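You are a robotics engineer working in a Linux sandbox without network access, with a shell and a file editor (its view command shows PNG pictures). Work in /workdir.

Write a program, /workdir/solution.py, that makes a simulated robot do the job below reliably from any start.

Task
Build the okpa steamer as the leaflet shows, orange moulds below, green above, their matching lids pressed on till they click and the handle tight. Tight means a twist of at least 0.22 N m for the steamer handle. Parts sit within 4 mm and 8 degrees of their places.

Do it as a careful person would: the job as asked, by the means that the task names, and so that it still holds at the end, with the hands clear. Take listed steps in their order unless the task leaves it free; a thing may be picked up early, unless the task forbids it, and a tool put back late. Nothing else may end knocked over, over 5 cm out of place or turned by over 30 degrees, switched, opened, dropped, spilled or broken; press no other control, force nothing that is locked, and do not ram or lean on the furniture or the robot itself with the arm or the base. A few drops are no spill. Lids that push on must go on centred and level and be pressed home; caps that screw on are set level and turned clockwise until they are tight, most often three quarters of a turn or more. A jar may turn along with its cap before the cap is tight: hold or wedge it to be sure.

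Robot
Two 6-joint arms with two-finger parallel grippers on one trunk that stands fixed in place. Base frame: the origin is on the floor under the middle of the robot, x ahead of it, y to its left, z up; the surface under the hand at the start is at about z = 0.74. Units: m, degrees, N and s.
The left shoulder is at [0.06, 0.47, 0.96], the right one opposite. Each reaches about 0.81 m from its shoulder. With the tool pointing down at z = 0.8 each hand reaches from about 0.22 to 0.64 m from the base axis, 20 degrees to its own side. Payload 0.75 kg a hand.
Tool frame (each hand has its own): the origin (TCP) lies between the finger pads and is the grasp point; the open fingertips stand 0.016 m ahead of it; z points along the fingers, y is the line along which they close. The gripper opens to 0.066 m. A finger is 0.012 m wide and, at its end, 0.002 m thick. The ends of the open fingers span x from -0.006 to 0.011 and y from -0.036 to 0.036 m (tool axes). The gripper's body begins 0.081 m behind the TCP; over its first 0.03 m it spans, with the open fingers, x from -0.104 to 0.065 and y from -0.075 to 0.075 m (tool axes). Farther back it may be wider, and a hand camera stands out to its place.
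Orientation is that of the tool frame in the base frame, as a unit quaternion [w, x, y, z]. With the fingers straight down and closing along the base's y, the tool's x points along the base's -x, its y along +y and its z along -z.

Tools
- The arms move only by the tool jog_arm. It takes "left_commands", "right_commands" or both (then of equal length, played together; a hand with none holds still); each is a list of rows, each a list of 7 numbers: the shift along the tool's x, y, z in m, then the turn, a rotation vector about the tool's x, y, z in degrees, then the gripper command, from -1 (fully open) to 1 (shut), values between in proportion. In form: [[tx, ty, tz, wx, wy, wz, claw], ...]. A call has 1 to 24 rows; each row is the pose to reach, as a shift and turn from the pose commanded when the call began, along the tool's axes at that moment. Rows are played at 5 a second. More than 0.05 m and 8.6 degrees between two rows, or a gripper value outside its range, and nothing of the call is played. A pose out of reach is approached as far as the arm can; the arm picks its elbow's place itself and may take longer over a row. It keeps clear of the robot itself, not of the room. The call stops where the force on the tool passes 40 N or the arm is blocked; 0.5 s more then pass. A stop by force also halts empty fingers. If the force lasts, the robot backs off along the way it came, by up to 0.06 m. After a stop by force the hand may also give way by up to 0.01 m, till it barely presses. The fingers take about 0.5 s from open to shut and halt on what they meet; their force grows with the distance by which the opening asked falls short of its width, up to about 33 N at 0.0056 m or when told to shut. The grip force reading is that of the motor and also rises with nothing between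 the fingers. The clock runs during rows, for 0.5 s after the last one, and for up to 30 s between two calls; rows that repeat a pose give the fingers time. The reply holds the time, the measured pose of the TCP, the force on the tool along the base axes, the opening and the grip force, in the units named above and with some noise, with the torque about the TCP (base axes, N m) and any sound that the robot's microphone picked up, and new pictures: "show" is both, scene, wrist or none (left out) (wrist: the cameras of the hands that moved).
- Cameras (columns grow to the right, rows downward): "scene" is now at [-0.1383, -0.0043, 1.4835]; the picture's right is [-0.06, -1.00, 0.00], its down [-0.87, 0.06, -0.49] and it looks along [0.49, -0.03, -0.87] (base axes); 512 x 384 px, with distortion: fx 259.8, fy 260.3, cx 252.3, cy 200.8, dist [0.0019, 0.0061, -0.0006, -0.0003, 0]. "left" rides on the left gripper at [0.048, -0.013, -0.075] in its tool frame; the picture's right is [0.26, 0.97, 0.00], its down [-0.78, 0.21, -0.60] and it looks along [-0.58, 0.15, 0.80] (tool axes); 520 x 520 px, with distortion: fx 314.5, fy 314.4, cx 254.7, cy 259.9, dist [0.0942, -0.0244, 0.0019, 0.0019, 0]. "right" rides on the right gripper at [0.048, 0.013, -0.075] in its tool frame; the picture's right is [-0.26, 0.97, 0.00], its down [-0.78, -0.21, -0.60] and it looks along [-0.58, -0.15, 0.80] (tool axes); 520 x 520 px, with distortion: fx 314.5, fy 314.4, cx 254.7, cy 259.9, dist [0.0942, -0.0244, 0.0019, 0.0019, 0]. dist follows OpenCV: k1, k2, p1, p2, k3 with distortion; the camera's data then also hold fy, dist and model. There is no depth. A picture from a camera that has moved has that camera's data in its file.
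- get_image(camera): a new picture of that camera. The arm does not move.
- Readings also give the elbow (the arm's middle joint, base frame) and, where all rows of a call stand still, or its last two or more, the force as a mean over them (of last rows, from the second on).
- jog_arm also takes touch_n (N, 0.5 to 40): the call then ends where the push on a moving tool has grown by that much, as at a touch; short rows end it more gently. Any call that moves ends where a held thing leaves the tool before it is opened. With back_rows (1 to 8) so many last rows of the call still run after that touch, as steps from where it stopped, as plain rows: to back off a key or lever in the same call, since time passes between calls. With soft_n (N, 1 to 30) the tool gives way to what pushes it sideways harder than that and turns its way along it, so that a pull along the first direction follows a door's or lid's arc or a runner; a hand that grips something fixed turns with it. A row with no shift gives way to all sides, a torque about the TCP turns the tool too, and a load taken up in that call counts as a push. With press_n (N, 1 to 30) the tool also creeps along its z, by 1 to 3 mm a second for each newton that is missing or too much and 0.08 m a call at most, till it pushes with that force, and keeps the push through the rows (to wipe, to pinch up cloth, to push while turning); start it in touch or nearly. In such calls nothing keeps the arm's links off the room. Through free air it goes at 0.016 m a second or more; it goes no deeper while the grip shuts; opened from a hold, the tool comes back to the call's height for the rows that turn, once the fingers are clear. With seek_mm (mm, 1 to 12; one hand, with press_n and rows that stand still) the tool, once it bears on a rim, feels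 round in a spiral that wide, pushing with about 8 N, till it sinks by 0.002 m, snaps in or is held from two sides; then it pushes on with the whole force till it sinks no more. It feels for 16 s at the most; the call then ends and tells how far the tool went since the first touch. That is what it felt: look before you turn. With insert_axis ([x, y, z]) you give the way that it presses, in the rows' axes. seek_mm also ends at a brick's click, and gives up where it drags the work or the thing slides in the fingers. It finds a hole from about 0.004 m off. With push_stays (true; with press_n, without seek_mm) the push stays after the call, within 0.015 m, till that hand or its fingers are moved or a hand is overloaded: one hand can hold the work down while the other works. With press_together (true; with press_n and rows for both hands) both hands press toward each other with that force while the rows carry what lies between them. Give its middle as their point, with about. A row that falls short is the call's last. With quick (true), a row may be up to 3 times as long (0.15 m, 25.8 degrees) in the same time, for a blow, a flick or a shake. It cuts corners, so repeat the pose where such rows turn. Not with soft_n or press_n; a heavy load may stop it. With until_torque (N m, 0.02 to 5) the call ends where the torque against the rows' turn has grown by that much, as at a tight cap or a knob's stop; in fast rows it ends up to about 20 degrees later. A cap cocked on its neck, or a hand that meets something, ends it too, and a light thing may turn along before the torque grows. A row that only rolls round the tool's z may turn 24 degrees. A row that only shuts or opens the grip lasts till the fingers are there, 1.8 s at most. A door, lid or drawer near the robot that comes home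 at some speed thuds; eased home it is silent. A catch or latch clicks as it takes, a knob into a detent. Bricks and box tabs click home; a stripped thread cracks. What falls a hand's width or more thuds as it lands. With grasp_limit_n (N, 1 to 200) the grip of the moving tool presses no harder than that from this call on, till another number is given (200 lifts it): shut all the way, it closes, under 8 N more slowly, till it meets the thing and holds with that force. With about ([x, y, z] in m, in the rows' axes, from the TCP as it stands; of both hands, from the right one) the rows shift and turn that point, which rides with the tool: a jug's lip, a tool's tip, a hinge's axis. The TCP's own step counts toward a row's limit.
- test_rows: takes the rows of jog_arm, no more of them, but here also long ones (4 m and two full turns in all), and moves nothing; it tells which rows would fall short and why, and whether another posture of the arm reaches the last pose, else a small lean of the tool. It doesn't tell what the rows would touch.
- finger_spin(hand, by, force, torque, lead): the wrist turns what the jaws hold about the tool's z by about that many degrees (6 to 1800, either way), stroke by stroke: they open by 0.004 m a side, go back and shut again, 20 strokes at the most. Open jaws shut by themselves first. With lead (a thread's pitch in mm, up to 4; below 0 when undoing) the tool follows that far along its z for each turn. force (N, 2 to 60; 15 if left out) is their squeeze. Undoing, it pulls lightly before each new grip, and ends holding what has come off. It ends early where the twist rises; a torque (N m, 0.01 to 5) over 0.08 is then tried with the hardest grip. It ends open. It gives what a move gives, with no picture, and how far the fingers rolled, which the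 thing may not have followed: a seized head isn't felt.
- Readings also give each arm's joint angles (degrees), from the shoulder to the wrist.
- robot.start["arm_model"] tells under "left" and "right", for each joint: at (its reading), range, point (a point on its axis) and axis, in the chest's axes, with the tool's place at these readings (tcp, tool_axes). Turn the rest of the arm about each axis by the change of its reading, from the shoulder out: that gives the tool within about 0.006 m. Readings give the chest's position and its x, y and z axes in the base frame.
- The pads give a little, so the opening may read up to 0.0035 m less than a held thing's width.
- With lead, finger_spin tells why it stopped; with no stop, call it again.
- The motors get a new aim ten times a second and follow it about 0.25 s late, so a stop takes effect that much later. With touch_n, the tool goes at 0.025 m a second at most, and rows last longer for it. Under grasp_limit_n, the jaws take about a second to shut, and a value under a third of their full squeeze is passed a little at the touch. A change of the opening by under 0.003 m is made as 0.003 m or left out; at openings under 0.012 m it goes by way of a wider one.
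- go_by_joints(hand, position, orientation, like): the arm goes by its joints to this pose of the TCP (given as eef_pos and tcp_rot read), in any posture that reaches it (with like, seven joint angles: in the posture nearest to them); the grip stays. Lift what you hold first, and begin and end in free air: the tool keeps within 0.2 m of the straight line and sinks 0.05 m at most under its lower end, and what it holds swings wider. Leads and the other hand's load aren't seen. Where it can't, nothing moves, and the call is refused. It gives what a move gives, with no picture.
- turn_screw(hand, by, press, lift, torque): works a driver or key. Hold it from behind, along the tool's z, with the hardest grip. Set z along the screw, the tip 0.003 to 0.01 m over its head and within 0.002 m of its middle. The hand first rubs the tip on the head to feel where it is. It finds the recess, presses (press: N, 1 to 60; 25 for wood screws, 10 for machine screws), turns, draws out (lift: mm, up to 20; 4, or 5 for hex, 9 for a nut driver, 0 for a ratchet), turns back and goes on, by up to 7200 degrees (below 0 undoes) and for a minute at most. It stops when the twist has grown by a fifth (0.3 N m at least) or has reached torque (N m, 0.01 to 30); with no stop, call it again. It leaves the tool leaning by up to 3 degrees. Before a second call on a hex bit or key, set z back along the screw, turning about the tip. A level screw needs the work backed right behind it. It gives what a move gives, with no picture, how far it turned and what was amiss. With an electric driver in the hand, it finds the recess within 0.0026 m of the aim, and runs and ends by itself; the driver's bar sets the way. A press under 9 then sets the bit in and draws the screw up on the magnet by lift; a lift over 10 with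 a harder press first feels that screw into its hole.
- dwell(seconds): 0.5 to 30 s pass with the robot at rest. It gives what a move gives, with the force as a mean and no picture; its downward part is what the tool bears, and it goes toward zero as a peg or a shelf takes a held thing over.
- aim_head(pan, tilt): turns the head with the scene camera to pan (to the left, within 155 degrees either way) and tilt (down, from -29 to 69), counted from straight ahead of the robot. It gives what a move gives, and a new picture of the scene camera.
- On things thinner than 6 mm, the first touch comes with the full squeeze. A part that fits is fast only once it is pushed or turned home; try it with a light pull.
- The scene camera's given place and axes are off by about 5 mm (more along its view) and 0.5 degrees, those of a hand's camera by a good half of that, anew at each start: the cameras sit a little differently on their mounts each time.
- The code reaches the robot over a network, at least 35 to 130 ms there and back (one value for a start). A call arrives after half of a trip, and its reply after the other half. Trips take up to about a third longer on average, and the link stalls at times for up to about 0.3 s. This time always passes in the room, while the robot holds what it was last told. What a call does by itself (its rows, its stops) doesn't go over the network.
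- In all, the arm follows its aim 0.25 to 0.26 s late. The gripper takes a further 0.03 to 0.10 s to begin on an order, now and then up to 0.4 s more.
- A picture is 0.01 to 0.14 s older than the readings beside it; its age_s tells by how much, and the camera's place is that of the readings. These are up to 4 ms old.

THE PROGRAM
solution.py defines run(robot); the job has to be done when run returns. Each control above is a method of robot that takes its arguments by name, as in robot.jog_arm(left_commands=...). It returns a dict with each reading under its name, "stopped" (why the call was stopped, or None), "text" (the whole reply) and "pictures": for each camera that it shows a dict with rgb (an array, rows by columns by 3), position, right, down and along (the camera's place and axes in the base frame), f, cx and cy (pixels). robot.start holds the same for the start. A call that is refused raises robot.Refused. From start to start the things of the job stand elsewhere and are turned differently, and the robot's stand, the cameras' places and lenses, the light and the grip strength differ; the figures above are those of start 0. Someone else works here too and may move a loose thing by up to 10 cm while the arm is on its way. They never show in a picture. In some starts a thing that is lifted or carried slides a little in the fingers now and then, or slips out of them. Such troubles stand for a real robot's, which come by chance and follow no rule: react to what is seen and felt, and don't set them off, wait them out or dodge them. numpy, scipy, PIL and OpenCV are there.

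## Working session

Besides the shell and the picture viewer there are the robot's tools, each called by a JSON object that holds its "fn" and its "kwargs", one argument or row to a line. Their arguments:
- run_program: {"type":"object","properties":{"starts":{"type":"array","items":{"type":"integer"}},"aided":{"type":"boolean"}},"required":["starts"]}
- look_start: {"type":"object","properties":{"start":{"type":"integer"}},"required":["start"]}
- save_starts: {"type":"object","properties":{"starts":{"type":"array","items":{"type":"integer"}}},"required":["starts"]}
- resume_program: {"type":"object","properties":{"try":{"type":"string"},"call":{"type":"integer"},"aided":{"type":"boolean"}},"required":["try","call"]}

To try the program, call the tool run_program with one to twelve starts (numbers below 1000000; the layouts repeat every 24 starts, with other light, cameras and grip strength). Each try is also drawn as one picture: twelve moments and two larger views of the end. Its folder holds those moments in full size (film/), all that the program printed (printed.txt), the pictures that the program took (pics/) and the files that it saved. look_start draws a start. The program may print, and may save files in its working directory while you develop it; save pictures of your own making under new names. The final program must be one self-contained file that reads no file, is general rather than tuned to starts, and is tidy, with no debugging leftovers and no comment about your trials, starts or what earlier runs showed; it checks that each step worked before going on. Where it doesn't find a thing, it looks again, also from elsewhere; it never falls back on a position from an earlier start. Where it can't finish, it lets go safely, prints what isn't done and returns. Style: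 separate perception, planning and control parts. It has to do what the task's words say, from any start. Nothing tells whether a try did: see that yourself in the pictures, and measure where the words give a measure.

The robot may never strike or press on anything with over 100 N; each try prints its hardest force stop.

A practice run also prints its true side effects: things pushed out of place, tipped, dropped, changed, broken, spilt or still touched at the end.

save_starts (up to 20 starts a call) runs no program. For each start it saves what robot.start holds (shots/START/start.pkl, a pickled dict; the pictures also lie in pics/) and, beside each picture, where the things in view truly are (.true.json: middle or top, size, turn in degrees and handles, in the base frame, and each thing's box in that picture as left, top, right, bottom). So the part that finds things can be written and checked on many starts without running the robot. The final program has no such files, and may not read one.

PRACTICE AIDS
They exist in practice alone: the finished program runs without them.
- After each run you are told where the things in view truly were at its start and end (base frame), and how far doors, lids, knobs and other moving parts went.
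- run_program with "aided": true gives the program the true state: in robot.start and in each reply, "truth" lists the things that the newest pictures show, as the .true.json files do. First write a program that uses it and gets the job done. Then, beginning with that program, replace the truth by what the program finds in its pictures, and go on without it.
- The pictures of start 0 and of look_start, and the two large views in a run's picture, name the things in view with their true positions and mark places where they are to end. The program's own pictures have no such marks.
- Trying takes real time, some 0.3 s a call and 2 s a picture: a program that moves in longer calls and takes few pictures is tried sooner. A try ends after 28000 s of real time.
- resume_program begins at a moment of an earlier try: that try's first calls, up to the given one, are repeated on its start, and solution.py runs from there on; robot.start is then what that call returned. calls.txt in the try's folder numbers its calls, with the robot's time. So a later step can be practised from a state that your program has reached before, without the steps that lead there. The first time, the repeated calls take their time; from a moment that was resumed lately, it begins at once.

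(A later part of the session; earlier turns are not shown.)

```bash
cd /workdir && cat src/30_world.py
```

```text
def resting_poses(shape, fallen=False):
    """How a shape may rest about the origin of a level top: as it was laid out, or else after a fall."""
    def lying(height, slope, count):
        return [pose(rot_z(2 * np.pi * k / count), UP * height) @ pose(rot_y(np.pi / 2 - slope * DEG))
                @ pose(p=-shape.middle) for k in range(count)]

    if shape is HANDLE:
        return [] if fallen else lying(0.0157, 7.3, 14) + [pose()]
    if not fallen:
        return [pose(rot_z(k * 15 * DEG)) for k in range(8 if shape is TIER else 1)]
    if shape is SPACER:
        return lying(shape.radius, 0, 14)
    if shape is MOULD:
        return lying(0.028, 0, 10) + [pose(rot_y(np.pi), UP * shape.height)]
    return lying(0.015, -55, 8) if shape is LID else []


def dropped(shape, T):
    """How a part that is let go on its edge comes to rest."""
    if tilt_of(T) > 45 * DEG:
        return T
    return pose(rot_between(T[:3, 2], UP) @ T[:3, :3], np.r_[T[:2, 3], lowest(shape, T)])


def scan(view, camera, kind, rests, others=(), level=TABLE + BOARD / 2):
    """All the places at a level where this kind of part seems to rest: (score, pose), best first."""
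    shape, tint, _ = KINDS[kind]
    back, spacing, found = inverse(camera), 0.07, []
    faint = 0.12 + np.median(view.tints[tint]) if tint else 0
    for x in np.arange(0.28, 0.8, spacing):
        for y in np.arange(-0.70, 0.71, spacing):
            middle = carry(back, np.array([x, y, level + 0.015]))
            u, reach = view.project(middle), int(0.62 * spacing * view.focal[0] / norm(middle))
            column, row = np.maximum(u - reach, 0).astype(int)
            window = np.s_[row:max(int(u[1]) + reach, 0), column:max(int(u[0]) + reach, 0)]
            tinted = view.free[window] > 0
            if tint:
                tinted &= view.tints[tint][window] > faint
            if not 0.05 < middle[2] or reach > 90 or reach < 26 * (shape.size < 0.03) or not tinted.any():
                continue
            tries = [(*view.slide(shape, tint, back @ pose(p=(x, y, level)) @ rest, reach), rest) for rest in rests]
            score, T, rest = max(tries, key=lambda t: t[0])
            sight = carry(camera @ T, shape.middle) - camera[:3, 3]
            offset = carry(rest, shape.middle)
            place = camera[:3, 3] + sight * (level + offset[2] - camera[2, 3]) / sight[2] - offset
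            if score > 0.12 and NEAREST_PART < place[0] + offset[0] < 0.8:
                found.append((score, pose(p=place) @ rest))
    best, rated = [], []
    for _, T in sorted(found, key=lambda f: -f[0]):
        if len(best) < 10 and all(gap(shape, T, shape, other) > shape.radius for other in best):
            best.append(T)
    for T in best:
        score, slid = view.slide(shape, tint, back @ T, 4)
        fit = view.fit(shape, tint, slid, turned(resting_doubt(shape, T), back[:3, :3]), (4, 3, 2, 2), others)
        if fit and fit.share > 0.6:
            rated.append(((score + fit.quality) / 2, camera @ fit.T))
    return sorted(rated, key=lambda f: -f[0])


def gap(shape, T, other, place):
    """The level distance between the middles of two parts."""
    return norm((carry(T, shape.middle) - carry(place, other.middle))[:2])


def resting_doubt(shape, T):
    """How sure the pose of a part is that has only just been spotted on the table."""
    if shape is FOOT:
        return spread((0.012, 0.012, 0.002), (0.15 * DEG, 0.15 * DEG, 1 * DEG))
    if shape is TIER:
        return spread((0.012, 0.012, 0.003), (1.5 * DEG, 1.5 * DEG, 6 * DEG))
    if shape in (SPACER, HANDLE) and tilt_of(T) < 45 * DEG:
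        return spread((0.012, 0.012, 0.005), 2 * DEG)
    return spread((0.012, 0.012, 0.005), 11 * DEG)


class Part:
    """A part of the steamer.  Its local pose is in the base frame, or in the tool's frame while it is held."""

    def __init__(self, kind, index):
        self.kind, self.index = kind, index
        self.shape, self.tint, _ = KINDS[kind]
        self.local = self.holder = self.bearer = self.lid = None
        self.confirmed = self.built = False

    @property
    def known(self):
        return self.local is not None

    @property
    def T(self):
        return self.holder.now @ self.local if self.holder else self.local

    @property
    def middle(self):
        return carry(self.T, self.shape.middle)

    def could_move(self, change):
        """A held part may turn about the pads, but it hardly shifts between them."""
        return not self.holder or norm((lever(carry(self.holder.now, PAD) - self.T[:3, 3]) @ change)[:3]) < 0.008


class Mounting:
    """How an arm differs from its readings: joint offsets, the seat of its base, the seat of its camera."""

    def __init__(self, side, index):
        self.side, self.index = side, index
        self.offsets, self.base, self.camera = np.zeros(6), pose(p=SHOULDER[side]), CAMERA_MOUNT[side]
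        self.frame = pose()
        self.q, self.width = np.zeros(6), FULL_OPENING

    def read(self, reply):
        self.q, self.width = read_joints(self.side, reply), reply[self.side + "_grip_width"]

    @property
    def now(self):
        return self.tool(self.q)

    def correct(self, change):
        self.offsets = self.offsets + change[:6]
        self.base = nudge(self.base, change[6:9], change[9:12])
        self.camera = nudge(self.camera, change[12:15], change[15:])
        self.frame = self.base @ pose(p=-SHOULDER[self.side])

    def tool(self, q):
        return self.frame @ forward(self.side, q + self.offsets)[0]

    def joints(self, T):
        """The readings at which the tool truly is at T; None where the arm cannot go."""
        q = backward(self.side, inverse(self.frame) @ T)
        if q is not None:
            q = q - self.offsets
            if np.all(q > JOINT_LOW) and np.all(q < JOINT_HIGH):
                return q
        return None

    def sensitivity(self, q, point):
        """How a point that rides with the camera moves with each of the eighteen errors."""
        tool = self.tool(q)
        eye = (tool @ self.camera)[:3, 3]
        return np.hstack([jacobian(self.side, q + self.offsets, point), lever(point - self.base[:3, 3]),
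                          lever(point - eye) @ np.kron(np.eye(2), tool[:3, :3])])


class World:
    """The poses of the parts and the errors of both arms, kept together in one Kalman filter."""

    FIRST_DOUBT = np.r_[np.array([1.2, 0.7, 0.7, 2.5, 2.5, 2.5]) * DEG, [3 * MM] * 3, [0.4 * DEG] * 3,
                        [0.4 * MM] * 3, [0.15 * DEG] * 3]
    GRIP_DOUBT = spread(np.array([2.5, 0.7, 2.5]) * MM, np.array([1.5, 5, 1.5]) * DEG)
    GOOD_FIT = 0.55

    def __init__(self):
        self.mountings = {side: Mounting(side, np.arange(18) + 18 * k) for k, side in enumerate(SIDES)}
        kinds = [kind for kind, (_, _, count) in KINDS.items() for _ in range(count)]
        self.parts = [Part(kind, np.arange(6) + 36 + 6 * k) for k, kind in enumerate(kinds)]
        self.foot = self.parts[0]
        self.P = np.diag(np.r_[self.FIRST_DOUBT, self.FIRST_DOUBT, np.ones(6 * len(kinds))] ** 2)

    def read(self, reply):
        for mounting in self.mountings.values():
            mounting.read(reply)

    def known(self):
        return [part for part in self.parts if part.known]

    def lying_about(self):
        return [part for part in self.known() if not part.holder]

    def built(self):
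        return [part for part in self.parts if part.built]

    def loose(self):
        return [part for part in self.lying_about() if not part.built]

    def foreseen(self, part):
        """The world as it will be at this part's turn: the steamer grown, and the earlier parts gone."""
        later, steamer, order = copy.copy(self), copy.copy(self.foot), list(KINDS).index
        steamer.shape = FULL_STEAMER if order(part.kind) > order("spacer") else HALF_STEAMER
        later.parts = [steamer] + [other for other in self.parts if other.built or other.shape is TIER
                                   or order(other.kind) >= order(part.kind)]
        return later

    def with_tier_at(self, point):
        """The world with room kept free for a tier."""
        other, tier = copy.copy(self), Part("tier", None)
        other.parts, tier.local = self.parts + [tier], pose(p=point)
        return other

    def moulds_in(self, tier):
        return [part for part in self.built() if part.shape is MOULD and part.bearer is tier]

    def twist(self, parts):
        """How far round the post these parts stand from the orange moulds, on average."""
        def phase(some):
            x, y, _ = np.array([part.middle - self.foot.middle for part in some]).T
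            return np.exp(3j * np.arctan2(y, x)).sum()

        return np.angle(phase(parts) / phase([part for part in self.built() if part.tint == "orange"])) / 3

    def missing(self, kind):
        return [part for part in self.parts if part.kind == kind and not part.known]

    def put(self, part, local, doubt):
        """Start a part's estimate afresh."""
        part.local = local
        self.P[part.index, :] = self.P[:, part.index] = 0
        self.P[np.ix_(part.index, part.index)] = doubt

    def forget(self, part):
        part.local, part.holder, part.confirmed, part.built = None, None, False, False

    def loosen(self, parts, doubt):
        """Allow for a movement of these parts as one body, about the origin of the first."""
        G = np.zeros((len(self.P), 6))
        for part in parts:
            G[part.index] = lever(part.local[:3, 3] - parts[0].local[:3, 3])
        self.P += G @ doubt @ G.T

    def unsettle(self):
        """Allow for what a touch does to the steamer: it shifts, its tiers rock and its moulds slide."""
        leeway = {FOOT: spread(np.array([1, 1, 0]) * MM, np.array([0, 0, 1]) * DEG),
                  TIER: spread(0.15 * MM, np.array([0.7, 0.7, 1.2]) * DEG), MOULD: spread(0.5 * MM, 0.4 * DEG)}
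        for part in self.built():
            if part.shape in leeway:
                self.loosen(self.with_load(part), leeway[part.shape])

    def with_load(self, part):
        return [part] + [above for other in self.built() if other.bearer is part for above in self.with_load(other)]

    def build_in(self, part, bearer, T, play):
        """A part has gone into its seat at T, which ties it to its bearer."""
        H = self.dependence(part) - lever(T[:3, 3] - bearer.T[:3, 3]) @ self.dependence(bearer)
        noise = spread(np.array([play, play, MM]), np.array([1.5, 1.5, 60]) * DEG)
        self.update(part, H, difference(spun_like(part.shape, T, part.T), part.T), noise)
        part.built, part.bearer = True, bearer
        if part.shape is LID:
            bearer.lid = part
        if part.lid:
            self.forget(part.lid)
            self.put(part.lid, raised(part.T, MOULD.height - PLUG), spread(3 * MM, 3 * DEG))
            part.lid.confirmed = True
            self.build_in(part.lid, part, part.lid.T, play)

    def take(self, part, mounting, height):
        """The jaws have shut on a part at this height on its axis, and have centred it between them.

        They also set it straight, but a part that was far askew may have followed only part of the way.
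        """
        grip = inverse(mounting.now) @ part.T
        held = carry(grip, UP * height) * [1, 0, 1]
        askew = np.sign(grip[1, 2]) * max(abs(grip[1, 2]) - 4 * DEG, 0) / 2
        R = rot_between(grip[:3, 2], unit(unit(grip[:3, 2] * [1, 0, 1]) + [0, askew, 0])) @ grip[:3, :3]
        turns = np.array([np.r_[0, 0, 0, R[:, 2]] * 3 * DEG, np.r_[0, 0, 0, np.cross(R[:, 2], [0, askew, 0])]])
        G = lever(-R[:, 2] * height)
        self.put(part, pose(R, held - R[:, 2] * height), G @ (self.GRIP_DOUBT + turns.T @ turns) @ G.T)
        part.holder = mounting

    def let_go(self, part):
        F = np.eye(len(self.P))
        F[part.index] = self.dependence(part)
        self.P = F @ self.P @ F.T
        part.local, part.holder = part.T, None

    def dependence(self, part):
        """How a part's pose in the base frame moves with the filter's state."""
        H = np.zeros((6, len(self.P)))
        H[:, part.index] = np.eye(6)
        if part.holder:
            H[:, part.index] = np.kron(np.eye(2), part.holder.now[:3, :3])
            H[:, part.holder.index[:12]] = part.holder.sensitivity(part.holder.q, part.T[:3, 3])[:, :12]
        return H

    def update(self, part, H, miss, noise):
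        """Take in a measurement.  A part that is only a guess so far changes nothing but itself."""
        gain = np.linalg.solve(H @ self.P @ H.T + noise, H @ self.P).T
        if not part.confirmed:
            gain *= np.isin(np.arange(len(gain)), part.index)[:, None]
        change, kept = gain @ miss, np.eye(len(gain)) - gain @ H
        self.P = kept @ self.P @ kept.T + gain @ noise @ gain.T
        for mounting in self.mountings.values():
            mounting.correct(change[mounting.index])
        for other in self.known():
            other.local = nudge(other.local, *change[other.index].reshape(2, 3))

    def in_the_way(self, camera, part=None):
        back = inverse(camera)
        return [(other.shape, back @ other.T, bool(part and part.tint and part.tint == other.tint))
                for other in self.known() if other is not part]

    def observe(self, shot, parts):
        """Fit these parts in a hand camera's picture.  Tells of each that should show how well it did, or 0."""
        index = shot.mounting.index
        self.P[index, index] += (0.015 * self.FIRST_DOUBT) ** 2
        shown = {part: self.observe_part(shot, part) for part in parts}
        return {part: seen for part, seen in shown.items() if seen is not None}

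    def observe_part(self, shot, part):
        """Only a clear fit from close by may show a loose part far from where it is expected."""
        camera, shape = shot.camera, part.shape
        expected = inverse(camera) @ part.T
        middle = carry(expected, shape.middle)
        if norm(middle) > 0.55 or np.abs(middle[:2]).max() > 0.85 * middle[2] + shape.size:
            return None
        others = self.in_the_way(camera, part)
        *_, outward, share = shot.outline(shape, expected, others)
        if share < (0.2 if part.confirmed else 0.45) or len(outward) < 15:
            return None
        H = self.dependence(part)
        H[:, shot.mounting.index] -= shot.mounting.sensitivity(shot.q, part.T[:3, 3])
        doubt = H @ self.P @ H.T
        may_jump = part.confirmed and not part.built and norm(middle) < 0.26 and share > 0.4
        options = [(0, None, None, 0, 0)]
        for more in (0, resting_doubt(shape, part.T) + spread(0, 4 * DEG))[:1 + may_jump]:
            if max(option[0] for option in options) < 0.72:
                for fit in shot.locate(shape, part.tint, expected, turned(doubt + more, camera[:3, :3].T), others):
                    miss, noise = fit.measurement(shape, camera, part.T)
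                    surprise = miss @ np.linalg.solve(doubt + noise, miss)
                    needed = self.GOOD_FIT + (surprise > 30) * (0.1 if may_jump and part.could_move(miss) else 1)
                    note('cand',part.kind,fit.quality,fit.share,share,miss,surprise)
                    if fit.quality > needed and fit.share > 0.6 * share:
                        merit = fit.quality * min(fit.share / share, 1) ** 0.2 - 0.003 * min(surprise, 30)
                        options.append((merit, miss, noise, surprise, fit.quality))
        _, miss, noise, surprise, quality = max(options, key=lambda option: option[0])
        if miss is None:
            return 0 if share > 0.5 else None
        note('fit',shot.mounting.side,part.index[0],part.kind,bool(part.holder),quality,share,miss,surprise)
        if surprise > 30:
            self.loosen([part], spread(2 * norm(miss[:3]), 2 * norm(miss[3:])))
        self.update(part, H, miss, noise)
        return quality

    def is_gone(self, mould, shots):
        """Whether pictures of the steamer lack a mould: its outline and its lid's, or else its colour."""
        fits = [shot.shown[part] for shot in shots for part in (mould, mould.lid) if part in shot.shown]
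        tinted = [point for shot in shots for point in shot.tinted(
            MOULD, mould.tint, inverse(shot.camera) @ mould.T, self.in_the_way(shot.camera, mould))]
        say('inspect',mould.kind,np.round(fits,2).tolist(),len(tinted),sum(tinted))
        return (len(fits) > 1 and np.mean(fits) < 0.3) or (len(tinted) > 15 and np.mean(tinted) < 0.4)

    def is_free(self, shape, T):
        return all(gap(shape, T, other.shape, other.T) > 0.75 * (shape.radius + other.shape.radius)
                   for other in self.lying_about())

    def spot(self, picture):
        """Search the scene camera's picture for missing large parts.  For the handle it only gives leads."""
        view, camera, leads = View(picture), stated_camera(picture), []
        for kind in filter(self.missing, ("foot", "tier", "handle")):
            shape = KINDS[kind][0]
            for score, T in scan(view, camera, kind, resting_poses(shape)):
                if score > 0.55 and self.missing(kind) and self.is_free(shape, T):
                    if shape is HANDLE:
                        leads.append((kind, carry(T, shape.middle)))
                    else:
                        part = self.missing(kind)[0]
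                        self.put(part, T, resting_doubt(shape, T))
                        part.confirmed = True
        return leads

    def finds(self, shots, kind, rests):
        """Where a kind of part seems to be: clear finds at once, and the doubtful ones last, best first."""
        doubtful = []
        for shot in shots if rests else ():
            for score, T in scan(shot, shot.camera, kind, rests, self.in_the_way(shot.camera)):
                if score > 0.65:
                    yield T, shot
                elif score > 0.45:
                    doubtful.append((score, T, shot))
        yield from (find[1:] for find in sorted(doubtful, key=lambda find: -find[0]))

    def search(self, shots, kinds):
        """Search pictures of the hands' cameras for missing parts: as they were laid out, and then fallen.

        Gives the finds that were not borne out but deserve a closer look, best first: (kind, point).
        """
        leads = []
        for fallen, kind in itertools.product((False, True), kinds):
            shape, tried = KINDS[kind][0], []
            for T, shot in self.finds(shots, kind, resting_poses(shape, fallen)) if self.missing(kind) else ():
                if self.is_free(shape, T) and sum(gap(shape, T, shape, other) < 0.015 for other in tried) < 2:
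                    tried.append(T)
                    support = self.try_out(self.missing(kind)[0], T, sorted(shots, key=lambda other: other is not shot))
                    if not self.missing(kind):
                        break
                    if support and all(norm(carry(T, shape.middle) - point) > 0.05 for _, _, point in leads):
                        leads.append((support, kind, carry(T, shape.middle)))
        return [lead[1:] for lead in sorted(leads, key=lambda lead: -lead[0]) if self.missing(lead[1])]

    def try_out(self, part, T, shots):
        """Take a find for true if the pictures agree on it, and it stays at its height.  Gives its best fit."""
        level, margin = lowest(part.shape, T), 0.15 if part.tint in ("orange", "green") else 0.42
        for _ in range(2):
            self.put(part, T, resting_doubt(part.shape, T))
            votes, good = {}, []
            for shot in shots:
                if len(votes) <= 2 * len(good) + 1:
                    votes.update((shot, quality) for quality in self.observe(shot, [part]).values())
                    good = list(filter(None, votes.values()))
            rests = min(level, TABLE) - 0.012 < lowest(part.shape, part.T) < max(level, TABLE + BOARD) + 0.01
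            agreed = len(good) >= 0.6 * len(votes) and sum(good) > self.GOOD_FIT * len(good) + margin
            note('try',part.kind,part.T,list(votes.values()),rests)
            part.confirmed = agreed and rests and part.middle[0] > NEAREST_PART
            if part.confirmed or not good:
                break
            T, shots = part.T, sorted(shots, key=lambda shot: -votes.get(shot, 0))
        if not part.confirmed:
            self.forget(part)
        return max(good, default=0)

    def follow_steamer(self, shots):
        """Search pictures for the steamer's top tier, or its bare foot, and move all its parts along."""
        steamer = self.built()
        top = max((part for part in steamer if part.shape in (FOOT, TIER)), key=lambda part: part.T[2, 3])
        for shot in shots:
            for _, T in scan(shot, shot.camera, top.kind, resting_poses(top.shape), level=top.T[2, 3]):
                if gap(top.shape, T, top.shape, top.T) < 0.16:
                    before = [part.local for part in steamer]
                    shift = pose(rot_z(yaw_of(spun_like(top.shape, T, top.T))), np.r_[T[:2, 3], top.T[2, 3]])
                    shift = shift @ inverse(pose(rot_z(yaw_of(top.T)), top.T[:3, 3]))
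                    for part in steamer:
                        part.local = shift @ part.local
                    self.loosen(steamer, spread((0.008, 0.008, 0), (0, 0, 4 * DEG)))
                    votes = [vote for other in shots for vote in self.observe(other, steamer).values()]
                    if np.count_nonzero(votes) >= max(2, 0.6 * len(votes)):
                        return True
                    for part, local in zip(steamer, before):
                        part.local = local
        return False


class Shot(View):
    """A picture that a hand's camera has just taken, with the hands blanked out."""

    def __init__(self, world, side, picture):
        super().__init__(picture)
        self.mounting = world.mountings[side]
        self.q, self.shown = self.mounting.q, {}
        for hand in world.mountings.values():
            for corners in finger_blocks(hand.width) if hand.side == side else hand_blocks(hand.side, hand.width):
                self.hide(carry(inverse(self.camera) @ hand.now, corners))

    @property
    def camera(self):
        return self.mounting.tool(self.q) @ self.mounting.camera


def stated_camera(picture):
    U, _, V = np.linalg.svd(np.column_stack([picture["right"], picture["down"], picture["along"]]))
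    return pose(U @ V, picture["position"])



class Tabletop(View):
    """The scene camera's picture, asked where the table is bare and flat."""

    def __init__(self, picture):
        super().__init__(picture)
        self.back = inverse(stated_camera(picture))
        gx, gy = gradients(cv2.GaussianBlur(np.log(self.rgb + 14), (0, 0), 1.0))
        self.steps = np.sqrt((gx * gx + gy * gy).sum(axis=2))

    def bare(self, point, radius):
        patch = point + surface_points(np.array([[0, 0], [radius + 0.015, 0]]), 0.004)
        return np.percentile(sample(self.steps, self.project(carry(self.back, patch))[None]), 97) < 0.04
```

```bash
cd /workdir && cat src/40_planning.py src/50_transfer.py
```

```text
# ======================================================================================================
# Planning
# ======================================================================================================

class Room:
    """Tells how near a hand, and what it holds, comes to the table, the parts, the trunk and the other hand."""

    FACES = np.array([[0, 1, 2], [4, 5, 6], [0, 1, 4], [1, 2, 5], [2, 3, 6], [3, 0, 7]])
    BETWEEN_HANDS = 0.025

    def __init__(self, world, side, opening, without=(), load=None, floor=TABLE + BOARD, other_hand=()):
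        things = np.vstack([carry(part.T, part.shape.surface) for part in world.lying_about() if part not in without]
                           + [TRUNK_FRONT])
        corners = np.array(hand_blocks(opposite(side), FULL_OPENING))
        hand = np.unique(((corners[:, None] + corners[:, :, None]) / 2).reshape(-1, 3), axis=0)
        self.points = np.vstack([things] + [carry(T, hand) for T in other_hand])
        self.margins = np.where(np.arange(len(self.points)) < len(things), 0, self.BETWEEN_HANDS)
        blocks = np.array(hand_blocks(side, opening))
        a, b, c = blocks[:, self.FACES].transpose(2, 0, 1, 3)
        normals = unit(np.cross(b - a, c - a))
        normals *= np.sign((normals * (a - blocks.mean(axis=1, keepdims=True))).sum(axis=2, keepdims=True))
        self.normals, self.levels = normals.reshape(-1, 3), (normals * a).sum(axis=2).ravel()
        self.corners, self.load = blocks.reshape(-1, 3), load
        self.floors = np.where(self.corners[:, 2] > 0, floor, TABLE + BOARD)

    def clearance(self, T):
        nearest = min((carry(T, self.corners)[:, 2] - self.floors).min(), 0.05)
        local = carry(inverse(T), self.points)
        close = (np.abs(local - [-0.02, 0, -0.105]) - [0.125, 0.115, 0.16]).max(axis=1) < self.margins
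        if close.any():
            outside = (local[close] @ self.normals.T - self.levels).reshape(close.sum(), -1, len(self.FACES))
            nearest = min(nearest, (outside.max(axis=2).min(axis=1) - self.margins[close]).min())
        if self.load:
            shape, grip = self.load.shape, self.load.local
            x, y, z = (carry(inverse(grip), local) - shape.middle).T
            outside = np.maximum(np.hypot(x, y) - shape.radius, np.abs(z) - shape.height / 2) - self.margins
            nearest = min(nearest, outside.min(), lowest(shape, T @ grip) - TABLE - BOARD)
        return nearest


def backed(T, distance):
    """T drawn back between the jaws: along the fingers, or more steeply where these lie flat."""
    steeper = max(np.arctan2(-T[2, 0], -T[2, 2]) - 35 * DEG, 0)
    return T @ pose(p=-distance * rot_y(steeper)[:, 2])


def joint_path(start, end, share=1.0):
    """Steps in joint space that suit the arm's speed and the limits on a row."""
    turn = np.abs(end - start)
    count = int(max(turn.max() / (4.6 * DEG), turn[:3].sum() / (3.6 * DEG), turn.sum() / (9 * DEG)) / share) + 1
    return list(np.linspace(start, end, count + 1)[1:])


def straight_path(mounting, start, end, step):
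    d = difference(end, start)
    count = int(max(norm(d[:3]) / step, norm(d[3:]) / (300 * DEG * step), 0)) + 1
    path = [mounting.joints(blend(start, end, (k + 1) / count)) for k in range(count)]
    return None if any(q is None for q in path) else path


def route(mounting, room, start, end):
    """The lowest way between two postures that keeps clear, else the clearest: (clearance lacking, legs)."""
    ends = [mounting.tool(q) for q in (start, end)]
    slack = [room.clearance(T) - 3 * MM for T in ends]

    def over(q, T, height):
        inward = unit((SHOULDER[mounting.side] - T[:3, 3]) * [1, 1, 0])
        lifted = (mounting.joints(nudge(T, UP * max(height - T[2, 3], 0) + inward * pull))
                  for pull in (0, 0.02, 0.05, 0.1))
        return next((found for found in lifted if found is not None), q)

    def shortfall(q):
        T = mounting.tool(q)
        wanted = min(0.022, *(s + 0.15 * norm((T - end)[:3, 3]) for s, end in zip(slack, ends)))
        return wanted - room.clearance(T)

    options = []
    for height in TABLE + np.array([0, 0.09, 0.12, 0.15, 0.18, 0.21, 0.24, 0.28, 0.33]):
        stops = [start, over(start, ends[0], height), over(end, ends[1], height), end]
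        legs = [(a, b) for a, b in zip(stops, stops[1:]) if np.abs(a - b).max() > 1e-6] or [(start, end)]
        worst = max(shortfall(q) for a, b in legs for q in joint_path(a, b, 0.5))
        options.append((worst, [joint_path(a, b) for a, b in legs]))
        if worst <= 0:
            break
    return min(options, key=lambda option: option[0])


def strain(q):
    """How awkward a posture is: stretched out, with a straight wrist, or twisted."""
    if q is None:
        return np.inf
    q = q / DEG
    return ((max(q[1] - 64, 0) / 4) ** 2 + (max(60 - q[2], 0) / 20) ** 2 + (max(22 - q[4], 0) / 10) ** 2
            + (q[3] / 90) ** 2 + (q[5] / 150) ** 2 + (max(q[2] - 138, 0) / 8) ** 2
            + (max(q[4] - 110, 0) / 8) ** 2)


def viewpoint(mounting, room, point, distance, yaw, lean):
    """A posture from which the hand's camera sees the point just below the fingertips."""
    sight = mounting.camera[:3, :3] @ unit(np.array([0, -0.3, 1]))
    options = []
    for turn, tip, farther in itertools.product(np.arange(-60, 61, 15) * DEG, np.arange(-30, 31, 10) * DEG,
                                                (0, 0.04, 0.08, 0.13)):
        R = leaning(yaw + turn, lean + tip)
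        T = pose(R, point - R @ (mounting.camera[:3, 3] + sight * (distance + farther)))
        q = mounting.joints(T)
        options.append((0.3 * strain(q) + (turn / 0.5) ** 2 + (tip / 0.35) ** 2 + 8 * farther, T, q))
    for cost, T, q in sorted(options, key=lambda option: option[0]):
        if q is not None and room.clearance(T) > 0.03:
            return q
    return None


def bearing(side, point):
    """The yaw from an arm's shoulder to a point."""
    x, y, _ = point - SHOULDER[side]
    return np.arctan2(y, x)



# ---- Grips and transfers -----------------------------------------------------------------------------

class Hold:
    """Where on its axis a shape is gripped, its width there, and how the hand may slant from the axis.

    A slant is a lean in the plane between the jaws, and a roll out of it.  The rough slants serve only
    to get hold of a part that lies awkwardly, and to put it down again.
    """

    LEANS = (0, 15, 25, 35, 40, 45, 50, 55, 60, 70, 80, 90, 135, -25, -45, -60, -90)

    def __init__(self, height, width, weight, lean, rough_lean, roll):
        self.height, self.width, self.weight = height * MM, width * MM, weight
        slants = [(angle, 0) for angle in self.LEANS if abs(angle) <= lean]
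        rough = itertools.product(np.arange(30, rough_lean + 1, 4), np.arange(-roll, roll + 1, 10))
        self.slants, self.rough = np.array(slants) * DEG, np.array(slants + list(rough)) * DEG
        self.opening = min(self.width + 0.022, FULL_OPENING)
        self.release = min(self.width + 0.014, FULL_OPENING)

    def fits(self, width):
        return -0.005 < width - self.width < 0.003

    def tool(self, spin, lean, roll=0):
        R = rot_z(spin) @ rot([roll, 0, 0]) @ leaning(0, lean)
        return pose(R, UP * self.height - R @ PAD)


HOLDS = {TIER: Hold(16, 26, 1.5, 55, 54, 0), MOULD: Hold(37, 54.1, 0.3, 135, 70, 0),
         LID: Hold(19.8, 17.5, 0.1, 50, 74, 10), SPACER: Hold(37, 22, 0.4, 90, 146, 10),
         HANDLE: Hold(57.5, 35, 0.4, 90, 146, 20)}
SPINS = np.arange(24) * 15 * DEG
RELAY_COST = 5.0  # a part goes by way of the table where the direct way costs this much more


class Seat:
    """Where a part belongs: over a point of the part that bears it, or on the table.

    The part is lined up within the play, goes straight down from the entry height, and is pressed home
    by the pushes, each on top of the last.
    """

    def __init__(self, bearer, offset, entry, play, pushes, like=None):
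        self.bearer, self.offset, self.entry, self.play, self.pushes = bearer, offset, entry, play, pushes
        self.like = like

    @property
    def T(self):
        if self.bearer is None:
            return self.offset
        R = rot_between(UP, self.bearer.T[:3, 2]) @ rot_z(yaw_of(self.like.T if self.like else self.offset))
        return pose(R, (self.bearer.T @ self.offset)[:3, 3])


def levelled(shape, T):
    """The pose of a lying part, spun about its axis so that its y is level."""
    if tilt_of(T) < 45 * DEG or tilt_of(T) > 135 * DEG:
        return T
    return T @ pose(rot_z(np.arctan2(T[2, 1], T[2, 0])))


def stance_cost(mounting, room, T, lift):
    """How ill a pose of the tool suits gripping or releasing, with the ways up and back from it."""
    if T[2, 2] > -0.3 or abs(T[2, 1]) > 0.5 or mounting.joints(T) is None:
        return np.inf
    ways = (T, backed(T, 0.06), raised(T, lift))
    cost = max(strain(mounting.joints(way)) for way in ways)
    if cost > 8:
        return np.inf
    clear = min(room.clearance(way) for way in ways + (backed(T, 0.025), raised(T, lift / 2)))
    return cost + (max(0.009 - clear, 0) / 0.004) ** 2 if clear > -0.002 else np.inf


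def stances(world, side, part, T, slants, opening, lift):
    """The cost of holding a part at T, for each slant and spin of the hand."""
    hold, T = HOLDS[part.shape], levelled(part.shape, T)
    room = Room(world, side, opening, [part], floor=min(lowest(part.shape, T), TABLE + BOARD))
    return np.array([[stance_cost(world.mountings[side], room, T @ hold.tool(spin, *slant), lift) for spin in SPINS]
                     for slant in slants]) + slants ** 2 @ [[0.3], [20]]


def pick_stances(world, side, part, T):
    return stances(world, side, part, T, HOLDS[part.shape].slants, HOLDS[part.shape].opening, 0.04)


def put_stances(world, side, part, seat):
    return stances(world, side, part, seat.T, HOLDS[part.shape].slants, HOLDS[part.shape].release, seat.entry + 0.02)


def rough_stances(world, side, part):
    return stances(world, side, part, part.T, HOLDS[part.shape].rough, HOLDS[part.shape].opening, 0.04)


def linked(shape, picks, puts):
    """The cost of each grip for a carry: the hand may spin between as far as the part looks the same."""
    period = 8 if len(shape.holes) else 1
    return picks + np.tile(puts.reshape(len(puts), -1, period).min(axis=1), len(SPINS) // period)


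def plan_grip(world, side, part, seat):
    """The best pose of the tool, in the part's frame, for taking it to a seat, or with no seat just for
    getting hold of it.  None if there is none."""
    hold = HOLDS[part.shape]
    if seat:
        costs = linked(part.shape, pick_stances(world, side, part, part.T), put_stances(world, side, part, seat))
    else:
        costs = rough_stances(world, side, part)
    i, j = np.unravel_index(costs.argmin(), costs.shape)
    if np.isinf(costs[i, j]):
        return None
    return inverse(part.T) @ levelled(part.shape, part.T) @ hold.tool(SPINS[j], *hold.rough[i])


def plan_reach(world, part):
    """The arm that best gets hold of a part in any way: (cost, side)."""
    return min((rough_stances(world, side, part).min(), side) for side in SIDES)


def plan_spin(world, part, seat):
    """How a held part is best spun about its axis in its seat: (cost, spin)."""
    room = Room(world, part.holder.side, HOLDS[part.shape].release, floor=TABLE)
    tools = {spin: seat.T @ pose(rot_z(spin)) @ inverse(part.local)
             for spin in np.arange(0, 360, 120 if len(part.shape.holes) else 5) * DEG}
    return min((stance_cost(part.holder, room, T, seat.entry + 0.02), spin) for spin, T in tools.items())


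def plan_next(world, parts, seats):
    """Match parts to seats.  Gives the part to go first, its seat, the arm to take it there, and what that
    costs more than with the part lying well.  A part that lies astray on the steamer goes before the others."""
    parts = [part for part in parts if norm((part.middle - world.foot.middle)[:2]) < FOOT.radius] or parts
    picks = {(part, side): pick_stances(world, side, part, part.T) for part in parts for side in SIDES}
    puts = {(seat, side): put_stances(world, side, parts[0], seat) for seat in seats for side in SIDES}
    best = {(part, seat): min((linked(part.shape, picks[part, side], puts[seat, side]).min(), side) for side in SIDES)
            for part in parts for seat in seats}
    count = min(len(parts), len(seats))
    matches = [list(zip(some, order)) for some in itertools.combinations(parts, count)
               for order in itertools.permutations(seats, count)]
    match = min(matches, key=lambda pairs: sum(min(best[pair][0], RELAY_COST + 5) for pair in pairs))
    part, seat = min(match, key=lambda pair: best[pair][0])
    cost, side = best[part, seat]
    return part, seat, side, cost - min(20, *(puts[seat, side].min() for side in SIDES))


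def shut_in(world, part):
    """Whether the growing steamer is going to keep the hands from a part."""
    later = world.foreseen(part)
    return (all(pick_stances(later, side, part, part.T).min() > 4 for side in SIDES)
            and plan_reach(later, part)[0] > plan_reach(world, part)[0] + 3)


def blocker(world, part):
    """A loose part that keeps the hands from this one and can be taken away; else None."""
    for other in world.loose():
        cleared = copy.copy(world)
        cleared.parts = [rest for rest in world.parts if rest is not other]
        if (other is not part and norm(other.middle - part.middle) < 0.22
                and np.isfinite(plan_reach(cleared, part)[0] + plan_reach(world, other)[0])):
            return other
    return None


def table_spots(shape, parts):
    """Places for a shape on the table: (point, distance from the farther shoulder, gap to each of the parts)."""
    surfaces = [carry(part.T, part.shape.surface) for part in parts]
    for x, y in itertools.product(np.arange(SURE_TABLE + 0.63 * shape.size, 0.63 - shape.size, 0.02),
                                  np.arange(-0.5, 0.51, 0.02)):
        spot = np.array([x, y, TABLE])
        gaps = np.array([np.hypot(*(points - spot).T[:2]).min() for points in surfaces]) - shape.size
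        yield spot, max(norm((spot - SHOULDER[side])[:2]) for side in SIDES), gaps


def free_spots(world, part, bare):
    """Free places on the table, well within the reach of both arms: (cost, point), the best first."""
    others, chosen = [other for other in world.lying_about() if other is not part], []
    spots = [(5 * far + 10 * max(0.04 - gaps.min(), 0) + 2 * (not bare(spot, part.shape.size)), spot)
             for spot, far, gaps in table_spots(part.shape, others) if gaps.min() > 0.006]
    for cost, spot in sorted(spots, key=lambda option: option[0]):
        if all(norm(spot - other) > 0.06 for _, other in chosen):
            chosen.append((cost, spot))
    return chosen


def plan_clearing(world, tier):
    """The place for a tier between the arms from which the fewest small parts have to go: (point, parts)."""
    others, options = [other for other in world.lying_about() if other is not tier], [(np.inf, None, [])]
    for spot, far, gaps in table_spots(TIER, others):
        parts = list(itertools.compress(others, gaps < 0.008))
        if far < 0.72 and not any(part.built or part.shape is TIER for part in parts):
            options.append((len(parts) + far, spot, parts))
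    return min(options, key=lambda option: option[0])[1:]


def plan_stop(world, part, seat, bare):
    """Where a held part is best put on the table, to go on to a seat later; None if nowhere.

    A lid or a mould that is held at a flat slant may be set down on its edge, and then drops flat.
    The handle, which topples easily, is rather laid than stood up.
    """
    shape, later, best = part.shape, world.foreseen(part), (np.inf, None)
    puts = {side: put_stances(world, side, part, seat) for side in SIDES}
    for cost, spot in free_spots(world, part, bare)[:12]:
        across = rot_z(bearing(part.holder.side, spot))[:, 1]
        for rest in resting_poses(shape) + resting_poses(shape, fallen=True) * (shape in (MOULD, SPACER)):
            stops = []
            for tip in np.array([0, 8, 16, 24] if shape in (LID, MOULD) and rest[2, 2] == 1 else [0]) * DEG:
                T = pose(rot(tip * across), spot) @ rest
                stop = Seat(None, raised(T, TABLE - lowest(shape, T)), 0.012, 5 * MM, [1])
                stops.append((cost + 8 * tip + plan_spin(world, part, stop)[0], stop))
            total, stop = min(stops, key=lambda option: option[0])
            total += 3 * (shape is HANDLE and rest[2, 2] == 1)
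            if total < best[0]:
                total += min(20, *(linked(shape, pick_stances(later, side, part, pose(p=spot) @ rest),
                                          puts[side]).min() for side in SIDES))
                best = min(best, (total, stop), key=lambda option: option[0])
    return best[1]


def hole_seats(world, tier):
    """The holes of a tier that are still empty."""
    seats = [Seat(tier, pose(p=(x, y, PLATE - BEAD)), BEAD, 1.5 * MM, [2]) for x, y in TIER.holes]
    return [seat for seat in seats if all(gap(MOULD, seat.T, MOULD, mould.T) > 0.03 for mould in world.moulds_in(tier))]


def way_up(world, part):
    """How far a part has to go straight up to be free; from the post, that is over its tip."""
    threaded = part.shape is not FOOT and gap(part.shape, part.T, FOOT, world.foot.T) < 0.008
    return max(0.035, (TABLE + FOOT.height + 0.01 - part.T[2, 3]) * threaded)


def plan_tier_yaw(world, mould):
    """The yaw of the tiers at which the arms, and above all the one near this mould, get at the holes best."""
    near = min(SIDES, key=lambda side: norm(mould.middle - SHOULDER[side]))

    def cost(angle):
        seat = Seat(world.foot, pose(p=rot_z(angle - yaw_of(world.foot.T)) @ [HOLE_CIRCLE, 0, 0.012]), BEAD, 0, [])
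        return min(min(put_stances(world, side, mould, seat).min() + 2 * (side != near) for side in SIDES), 30)

    yaws = np.arange(0, 120, 20) * DEG
    return yaws[np.argmin([sum(cost(yaw + k * 120 * DEG) for k in range(3)) for yaw in yaws])]


def plan_stroke(world, side, handle):
    """The longest clockwise stroke that a hand can give the handle: (cost, lean, first spin, last spin)."""
    hold, mounting = HOLDS[HANDLE], world.mountings[side]
    room = Room(world, side, hold.release, [handle])
    spins = bearing(side, handle.middle) + np.arange(90, -91, -5) * DEG
    options = [(np.inf, 0, 0, 0)]
    for lean in np.arange(0, 66, 5) * DEG:
        tools = [pose(p=handle.T[:3, 3]) @ hold.tool(spin, lean) for spin in spins]
        fine = [stance_cost(mounting, room, T, 0.01) < 2 for T in tools]
        for good, group in itertools.groupby(range(len(spins)), fine.__getitem__):
            group = list(group)
            if good and len(group) > 4:
                options.append((1 / (spins[group[0]] - spins[group[-1]]) + lean, lean, *spins[[group[0], group[-1]]]))
    return min(options)


def tier_seat(foot, yaw=0.0, like=None):
    height = COLLAR + (TIER.height + SPACER.height) * (like is not None)
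    return Seat(foot, pose(rot_z(yaw), UP * height), FOOT.height - height, 0.8 * MM, [2], like)


def spacer_seat(foot):
    height = COLLAR + TIER.height
    return Seat(foot, pose(p=UP * height), FOOT.height - height, 0.8 * MM, [2])


def handle_seat(foot):
    """Where the handle rests before it is turned: on the start of the thread."""
    height = COLLAR + 2 * TIER.height + SPACER.height + THREAD
    return Seat(foot, pose(p=UP * height), FOOT.height - height, 0.5 * MM, [4])


def lid_seat(mould):
    return Seat(mould, pose(p=UP * (MOULD.height - PLUG)), PLUG, 1.2 * MM, [8, 8, 3])
```

```bash
cd /workdir && cat src/60_control.py src/80_job.py
```

```text
# ======================================================================================================
# Control
# ======================================================================================================

class Setback(Exception):
    """A step did not work out, and has to be looked at and tried again."""


class BadGrip(Setback):
    """A part cannot be put in its seat the way it is held."""


class NoClick(BadGrip):
    """A lid has been pressed on in vain."""


class SteamerMoved(Setback):
    """The steamer does not show where it should."""


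class Servo:
    """How far the soft joints of an arm rest from their aims, through sag, friction and loads."""

    STIFFNESS = np.array([100, 240, 230, 52, 120, 10.0])

    def __init__(self, side):
        self.side = side

    def give(self, q, force):
        """How far the joints give way while the pads exert this force."""
        return jacobian(self.side, q, carry(forward(self.side, q)[0], PAD))[:3].T @ force / self.STIFFNESS

    def slack(self, q):
        """The sag of each joint, and the half width of the band in which friction holds it."""
        T, axes, _ = forward(self.side, q)
        fore = np.sin(q[1] + q[2])
        both = fore + np.sin(q[1] + UPPER_BEND)
        along, across = np.cross(T[:3, 2], -UP) @ axes.T, np.cross(T[:3, 0], -UP) @ axes.T
        sag = np.array([0, 0.75 * both, 0.53 * fore, 0, 0, -0.55 * across[5]]) + along * [0, 0.19, 0.06, 0.57, 0.41, 0]
        return sag * DEG, np.array([0.28, max(0.52 * both - 0.09, 0.15), 0.41 + 0.1 * fore, 0.14, 0.14, 0.35]) * DEG

    def aim(self, q, heading=0, weight=0):
        """The aim at which the joints come to q, moving the way of heading and bearing a weight."""
        sag, band = self.slack(q)
        return q - sag + heading * band + self.give(q, UP * weight)


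class Arm:
    """One arm with its gripper."""

    STILL = np.array([0.05, 0.07, 0.08, 0.2, 0.15, 0.4]) * DEG

    def __init__(self, robot, world, side):
        self.robot, self.world, self.side = robot, world, side
        self.mounting, self.servo = world.mountings[side], Servo(side)
        self.other = world.mountings[opposite(side)]
        self.heading, self.trim, self.opening = np.zeros(6), np.zeros(6), FULL_OPENING
        self.aimed, self.aim_known = self.servo.aim(self.q), False
        self.reply, self.clicked = None, False

    @property
    def q(self):
        return self.mounting.q

    @property
    def tool(self):
        return self.mounting.now

    @property
    def part(self):
        return next((part for part in self.world.parts if part.holder is self.mounting), None)

    @property
    def claw(self):
        return float(np.clip(1 - 2 * self.opening / FULL_OPENING, -1, 1))

    def room(self, other_hand=()):
        return Room(self.world, self.side, max(self.mounting.width, self.opening), load=self.part,
                    other_hand=[self.other.now, *other_hand])

    def swing(self, q):
        """Let the robot take the arm to a posture by itself; after that its aim is known exactly."""
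        aim = self.servo.aim(q)
        T = forward(self.side, aim)[0]
        x, y, z, w = Rotation.from_matrix(T[:3, :3]).as_quat()
        like = np.insert(aim * JOINT_SIGNS[self.side] / DEG, 2, 0)
        self.world.read(self.robot.go_by_joints(hand=self.side, position=T[:3, 3].tolist(),
                                                orientation=[w, x, y, z], like=like.tolist()))
        self.aimed, self.aim_known, self.heading = aim, True, np.zeros(6)

    def within_rows(self, start, end):
        """Aims up to the end that are at most a row apart."""
        d = difference(forward(self.side, end)[0], forward(self.side, start)[0])
        if norm(d[:3]) < 0.047 and norm(d[3:]) < 8 * DEG:
            return [end]
        return self.within_rows(start, (start + end) / 2) + self.within_rows((start + end) / 2, end)

    def send(self, aims):
        """Play aims as rows.  Tells whether all of them were played."""
        steps = [step for a, b in zip([self.aimed] + aims, aims) for step in self.within_rows(a, b)]
        while steps:
            back, rows = inverse(forward(self.side, self.aimed)[0]), []
            for aim in steps[:24]:
                T = back @ forward(self.side, aim)[0]
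                turn = rotvec(T[:3, :3]) / DEG
                if rows and norm(turn - rows[-1][3:6]) > 8.5:
                    break
                rows.append([*T[:3, 3].tolist(), *turn.tolist(), self.claw])
            self.aimed, steps = steps[len(rows) - 1], steps[len(rows):]
            if not self.take_in(self.robot.jog_arm(**{self.side + "_commands": rows}, show="none")):
                return False
        return True

    def take_in(self, reply):
        """Read the reply to a move.  Tells whether that went through."""
        self.world.read(reply)
        self.reply = reply
        self.clicked |= any(sound in reply["text"] for sound in ("click", "snap"))
        if reply["stopped"] or "out of reach" in reply["text"]:
            say('STOPPED',self.side,extra(reply))
            self.aimed, self.aim_known = self.servo.aim(self.q), False
            return False
        return True

    def check_grip(self):
        if self.part and not HOLDS[self.part.shape].fits(self.mounting.width):
            raise Setback(f"the {self.part.kind} has slipped out of the grip")

    def follow(self, legs, rest=0, press=0):
        """Move along legs of joint angles, ahead of sag and friction, and pressing down with a force."""
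        aims, before = [], self.q
        weight = (HOLDS[self.part.shape].weight if self.part else 0) - press
        for leg in legs:
            moving = np.abs(np.array(leg) - before).max(axis=0) > self.STILL
            self.heading = self.heading * moving
            for k, q in enumerate(leg):
                step = q - before
                turns = moving & (np.abs(step) > 0.005 * DEG) & (np.sign(step) != self.heading)
                self.heading = np.where(turns, np.sign(step), self.heading)
                if k == 0 and turns[:3].any():
                    aims.append(self.servo.aim(before, 0.7 * self.heading, weight) + self.trim)
                aims.append(self.servo.aim(q, self.heading, weight) + self.trim)
                before = q
        if not self.send(aims + aims[-1:] * rest):
            raise Setback("the arm was stopped")
        self.check_grip()
        return before - self.q

    def route(self, q):
        if q is None:
            raise Setback("the hand cannot reach where it should go")
        return route(self.mounting, self.room(), self.q, q)

    def travel(self, q):
        """Go through free air.  An arm that ends far from where it should has lost track of its aim."""
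        self.trim = np.zeros(6)
        if np.abs(self.follow(self.route(q)[1])).max() > 2 * DEG or not self.aim_known:
            say('resync',self.side,(self.q-q)/DEG)
            self.swing(q)

    def line(self, T, step=0.008, rest=0, press=0):
        path = straight_path(self.mounting, self.tool, T, step)
        if path is None:
            raise Setback("the hand cannot go straight to where it should")
        return self.follow([path], rest, press)

    def leave(self, T):
        """Go straight up or back to T.

        As far as the reach calls for it, the way bends toward the shoulder; at worst the arm just lifts.
        """
        inward = unit((SHOULDER[self.side] - T[:3, 3]) * [1, 1, 0])
        paths = (straight_path(self.mounting, self.tool, nudge(T, inward * pull), 0.008)
                 for pull in (0, 0.005, 0.01, 0.02, 0.035))
        self.follow([next(filter(None, paths), joint_path(self.q, self.q - [0, 8 * DEG, 0, 0, 0, 0]))])

    def settle(self, T, across, upright=1.5 * MM, point=PAD, tries=5):
        """Correct the joints till a point of the tool is where it would be at T."""
        for _ in range(tries):
            off = carry(T, point) - carry(self.tool, point)
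            if norm(off[:2]) < across and abs(off[2]) < upright and norm(difference(T, self.tool)[3:]) < DEG:
                return
            self.trim = self.trim + np.clip(0.3 * self.line(T, 0.004, rest=1), -0.15 * DEG, 0.15 * DEG)
            note('settle',self.side,difference(self.tool,T),self.trim.copy())  # dev

    def push(self, force):
        """Add a downward push of the pads to the present aim."""
        change = self.servo.give(self.q, -UP * force)
        if not self.send([self.aimed + change * share for share in (0.4, 0.7, 1)]):
            raise Setback("the arm was stopped")

    def relax(self):
        """Stay in place without pushing."""
        self.heading, self.trim = np.zeros(6), np.zeros(6)
        self.send(list(np.linspace(self.aimed, self.servo.aim(self.q), 4)[1:]))

    def set_opening(self, opening):
        self.opening = min(opening, FULL_OPENING)
        self.send([self.aimed] * 2)

    def withdraw(self):
        """Draw the open jaws back from a part; they open fully with the next move."""
        self.leave(backed(self.tool, 0.06))
        self.opening = FULL_OPENING


# ======================================================================================================
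# The job
# ======================================================================================================

class Unfinished(Exception):
    """The job cannot be completed."""


class Job:
    """The leaflet's steps, each tried till it has been seen to work."""

    TRIES = 7

    def __init__(self, robot):
        self.hands = Hands(robot)
        self.world, self.arms = self.hands.world, self.hands.arms
        self.failures = (Setback, robot.Refused)
        self.seat, self.tight = None, False

    def prepare(self):
        """Find the parts.  Gives the lower tier's seat."""
        for side, arm in self.arms.items():
            arm.swing(posture(side, *HOME))
        self.hands.find(lambda: all(part.known for part in self.world.parts))
        say('missing',[p.kind for p in self.world.parts if not p.known])
        mould = self.loose("orange mould")[0]
        if not self.world.foot.known:
            raise Unfinished("no foot can be found")
        self.world.foot.built = True
        return tier_seat(self.world.foot, plan_tier_yaw(self.world, mould))

    def loose(self, kind):
        """The parts of a kind that are still to be built in.  If none is known, the table is searched."""
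        def parts():
            return [part for part in self.world.loose() if part.kind == kind]

        if not self.hands.find(parts):
            raise Unfinished(f"no {kind} can be found")
        return parts()

    def carrier(self):
        return next((arm for arm in self.arms.values() if arm.part), None)

    def put_down(self, arm, seat=None, kept_free=None):
        """Put a held part on the table, where it lies well for going on to a seat."""
        bare = Tabletop(self.hands.scene()).bare
        world = self.world if kept_free is None else self.world.with_tier_at(kept_free)
        stop = plan_stop(world, arm.part, seat or handle_seat(world.foot), bare)
        if stop is None:
            raise Setback(f"there is no place to put the {arm.part.kind} down")
        say('stop',arm.part.kind,stop.T[:3,3],'tilt %.0f'%(tilt_of(stop.T)/DEG))
        Delivery(self.hands, arm, stop).carry_out()

    def relay(self, part, seat=None, kept_free=None):
        """Move a part to a better place on the table; or else the part that is in the way of that."""
        if part.shape is TIER:
            spot, others = plan_clearing(self.world, part)
            for other in others:
                self.relay(other, kept_free=spot)
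        cost, side = plan_reach(self.world, part)
        say('relay',part.kind,part.T[:3,3],side,round(cost,1))
        if np.isfinite(cost):
            self.hands.pick(self.arms[side], part)
            self.put_down(self.arms[side], seat, kept_free)
            return
        other = blocker(self.world, part)
        if other:
            self.relay(other)
        else:
            self.hands.find_again(part)
        raise Setback(f"the {part.kind} cannot be reached")

    def make_room(self):
        """Move the parts that would be out of reach behind the growing steamer."""
        for part in self.world.loose():
            if part.shape is not TIER and shut_in(self.world, part):
                self.relay(part)

    def fetch(self, kind, seats):
        """Get a part into a hand that can take it to one of the seats, if need be by way of the table."""
        part, seat, side, extra_cost = plan_next(self.world, self.loose(kind), seats)
        say('=====',kind,side,round(extra_cost,1))
        if extra_cost > RELAY_COST:
            self.relay(part, seat)
            part, seat, side, extra_cost = plan_next(self.world, [part], seats)
            say('===== then',kind,side,round(extra_cost,1))
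        self.hands.pick(self.arms[side], part, seat)
        return seat

    def place(self, kind, seats):
        """Put a part of a kind into one of the seats.  Gives that part."""
        if not self.carrier():
            self.seat = None
            self.seat = self.fetch(kind, seats)
        delivery = Delivery(self.hands, self.carrier(), self.seat)
        delivery.carry_out()
        self.seat = None
        return delivery.part

    def recover(self, trouble):
        for arm in self.arms.values():
            self.hands.back_off(arm)
        if isinstance(trouble, SteamerMoved):
            self.hands.find_steamer()
        seat = self.seat
        if isinstance(trouble, BadGrip) or not self.carrier():
            self.seat = None
        if self.carrier() and not self.seat:
            self.put_down(self.carrier(), seat)
        if isinstance(trouble, NoClick):
            self.hands.inspect(seat.bearer.bearer)

    def persist(self, step, *arguments):
        """Carry out a step; after each setback, put things in order and try again."""
        trouble = None
        for _ in range(self.TRIES):
            try:
                if trouble:
                    self.recover(trouble)
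                return step(*arguments)
            except self.failures as failure:
                say('SETBACK',repr(failure))
                trouble = failure
        raise Unfinished(trouble)

    def fill_further(self, tier, colour):
        """Add a mould to a tier, or else a lid, or else check it.  Tells whether the tier is finished."""
        holes = hole_seats(self.world, tier)
        mouths = [lid_seat(mould) for mould in self.world.moulds_in(tier) if not mould.lid]
        if not (holes or mouths):
            return self.hands.inspect(tier)
        self.place(colour + (" mould" if holes else " lid"), holes or mouths)
        return False

    def fill(self, tier, colour):
        if not any(self.persist(self.fill_further, tier, colour) for _ in range(12)):
            raise Unfinished(f"the {colour} moulds do not stay in their holes")

    def add_tier(self, seat, colour):
        """Thread a tier onto the post, and fill it with moulds and lids."""
        self.persist(self.make_room)
        tier = self.persist(self.place, "tier", [seat])
        self.fill(tier, colour)
        return tier

    def tighten(self, handle):
        Tightening(self.hands, handle).carry_out()
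        self.tight = True

    def build(self):
        foot = self.world.foot
        lower = self.add_tier(self.persist(self.prepare), "orange")
        self.persist(self.place, "spacer", [spacer_seat(foot)])
        upper = self.add_tier(tier_seat(foot, like=lower), "green")
        self.persist(Alignment(self.hands, upper).carry_out)
        handle = self.persist(self.place, "handle", [handle_seat(foot)])
        self.persist(self.tighten, handle)
        self.fill(upper, "green")
        if not all(part.built for part in self.world.parts):
            raise Unfinished("the closed lower tier has lost a mould")

    def undone(self):
        left = Counter(part.kind for part in self.world.parts if not part.built)
        parts = ", ".join(f"{kind} ({count})" for kind, count in left.items()) or "nothing"
        return f"Not built in: {parts}.  The handle is {'tight' if self.tight else 'not tight'}."

    def clear_hands(self):
        """Put down what is held, and take both hands away from the work."""
        for arm in self.arms.values():
            self.hands.back_off(arm)
            if arm.part:
                self.put_down(arm)
        for arm in self.arms.values():
            self.hands.go_home(arm)


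def run(robot):
    job = Job(robot)
    try:
        job.build()
        print("The steamer is built and its handle is tight.")
    except Unfinished as reason:
        print(f"Stopped because {reason}.  {job.undone()}")
    try:
        job.persist(job.clear_hands)
    except Unfinished as reason:
        print(f"The hands could not be cleared: {reason}.")
```

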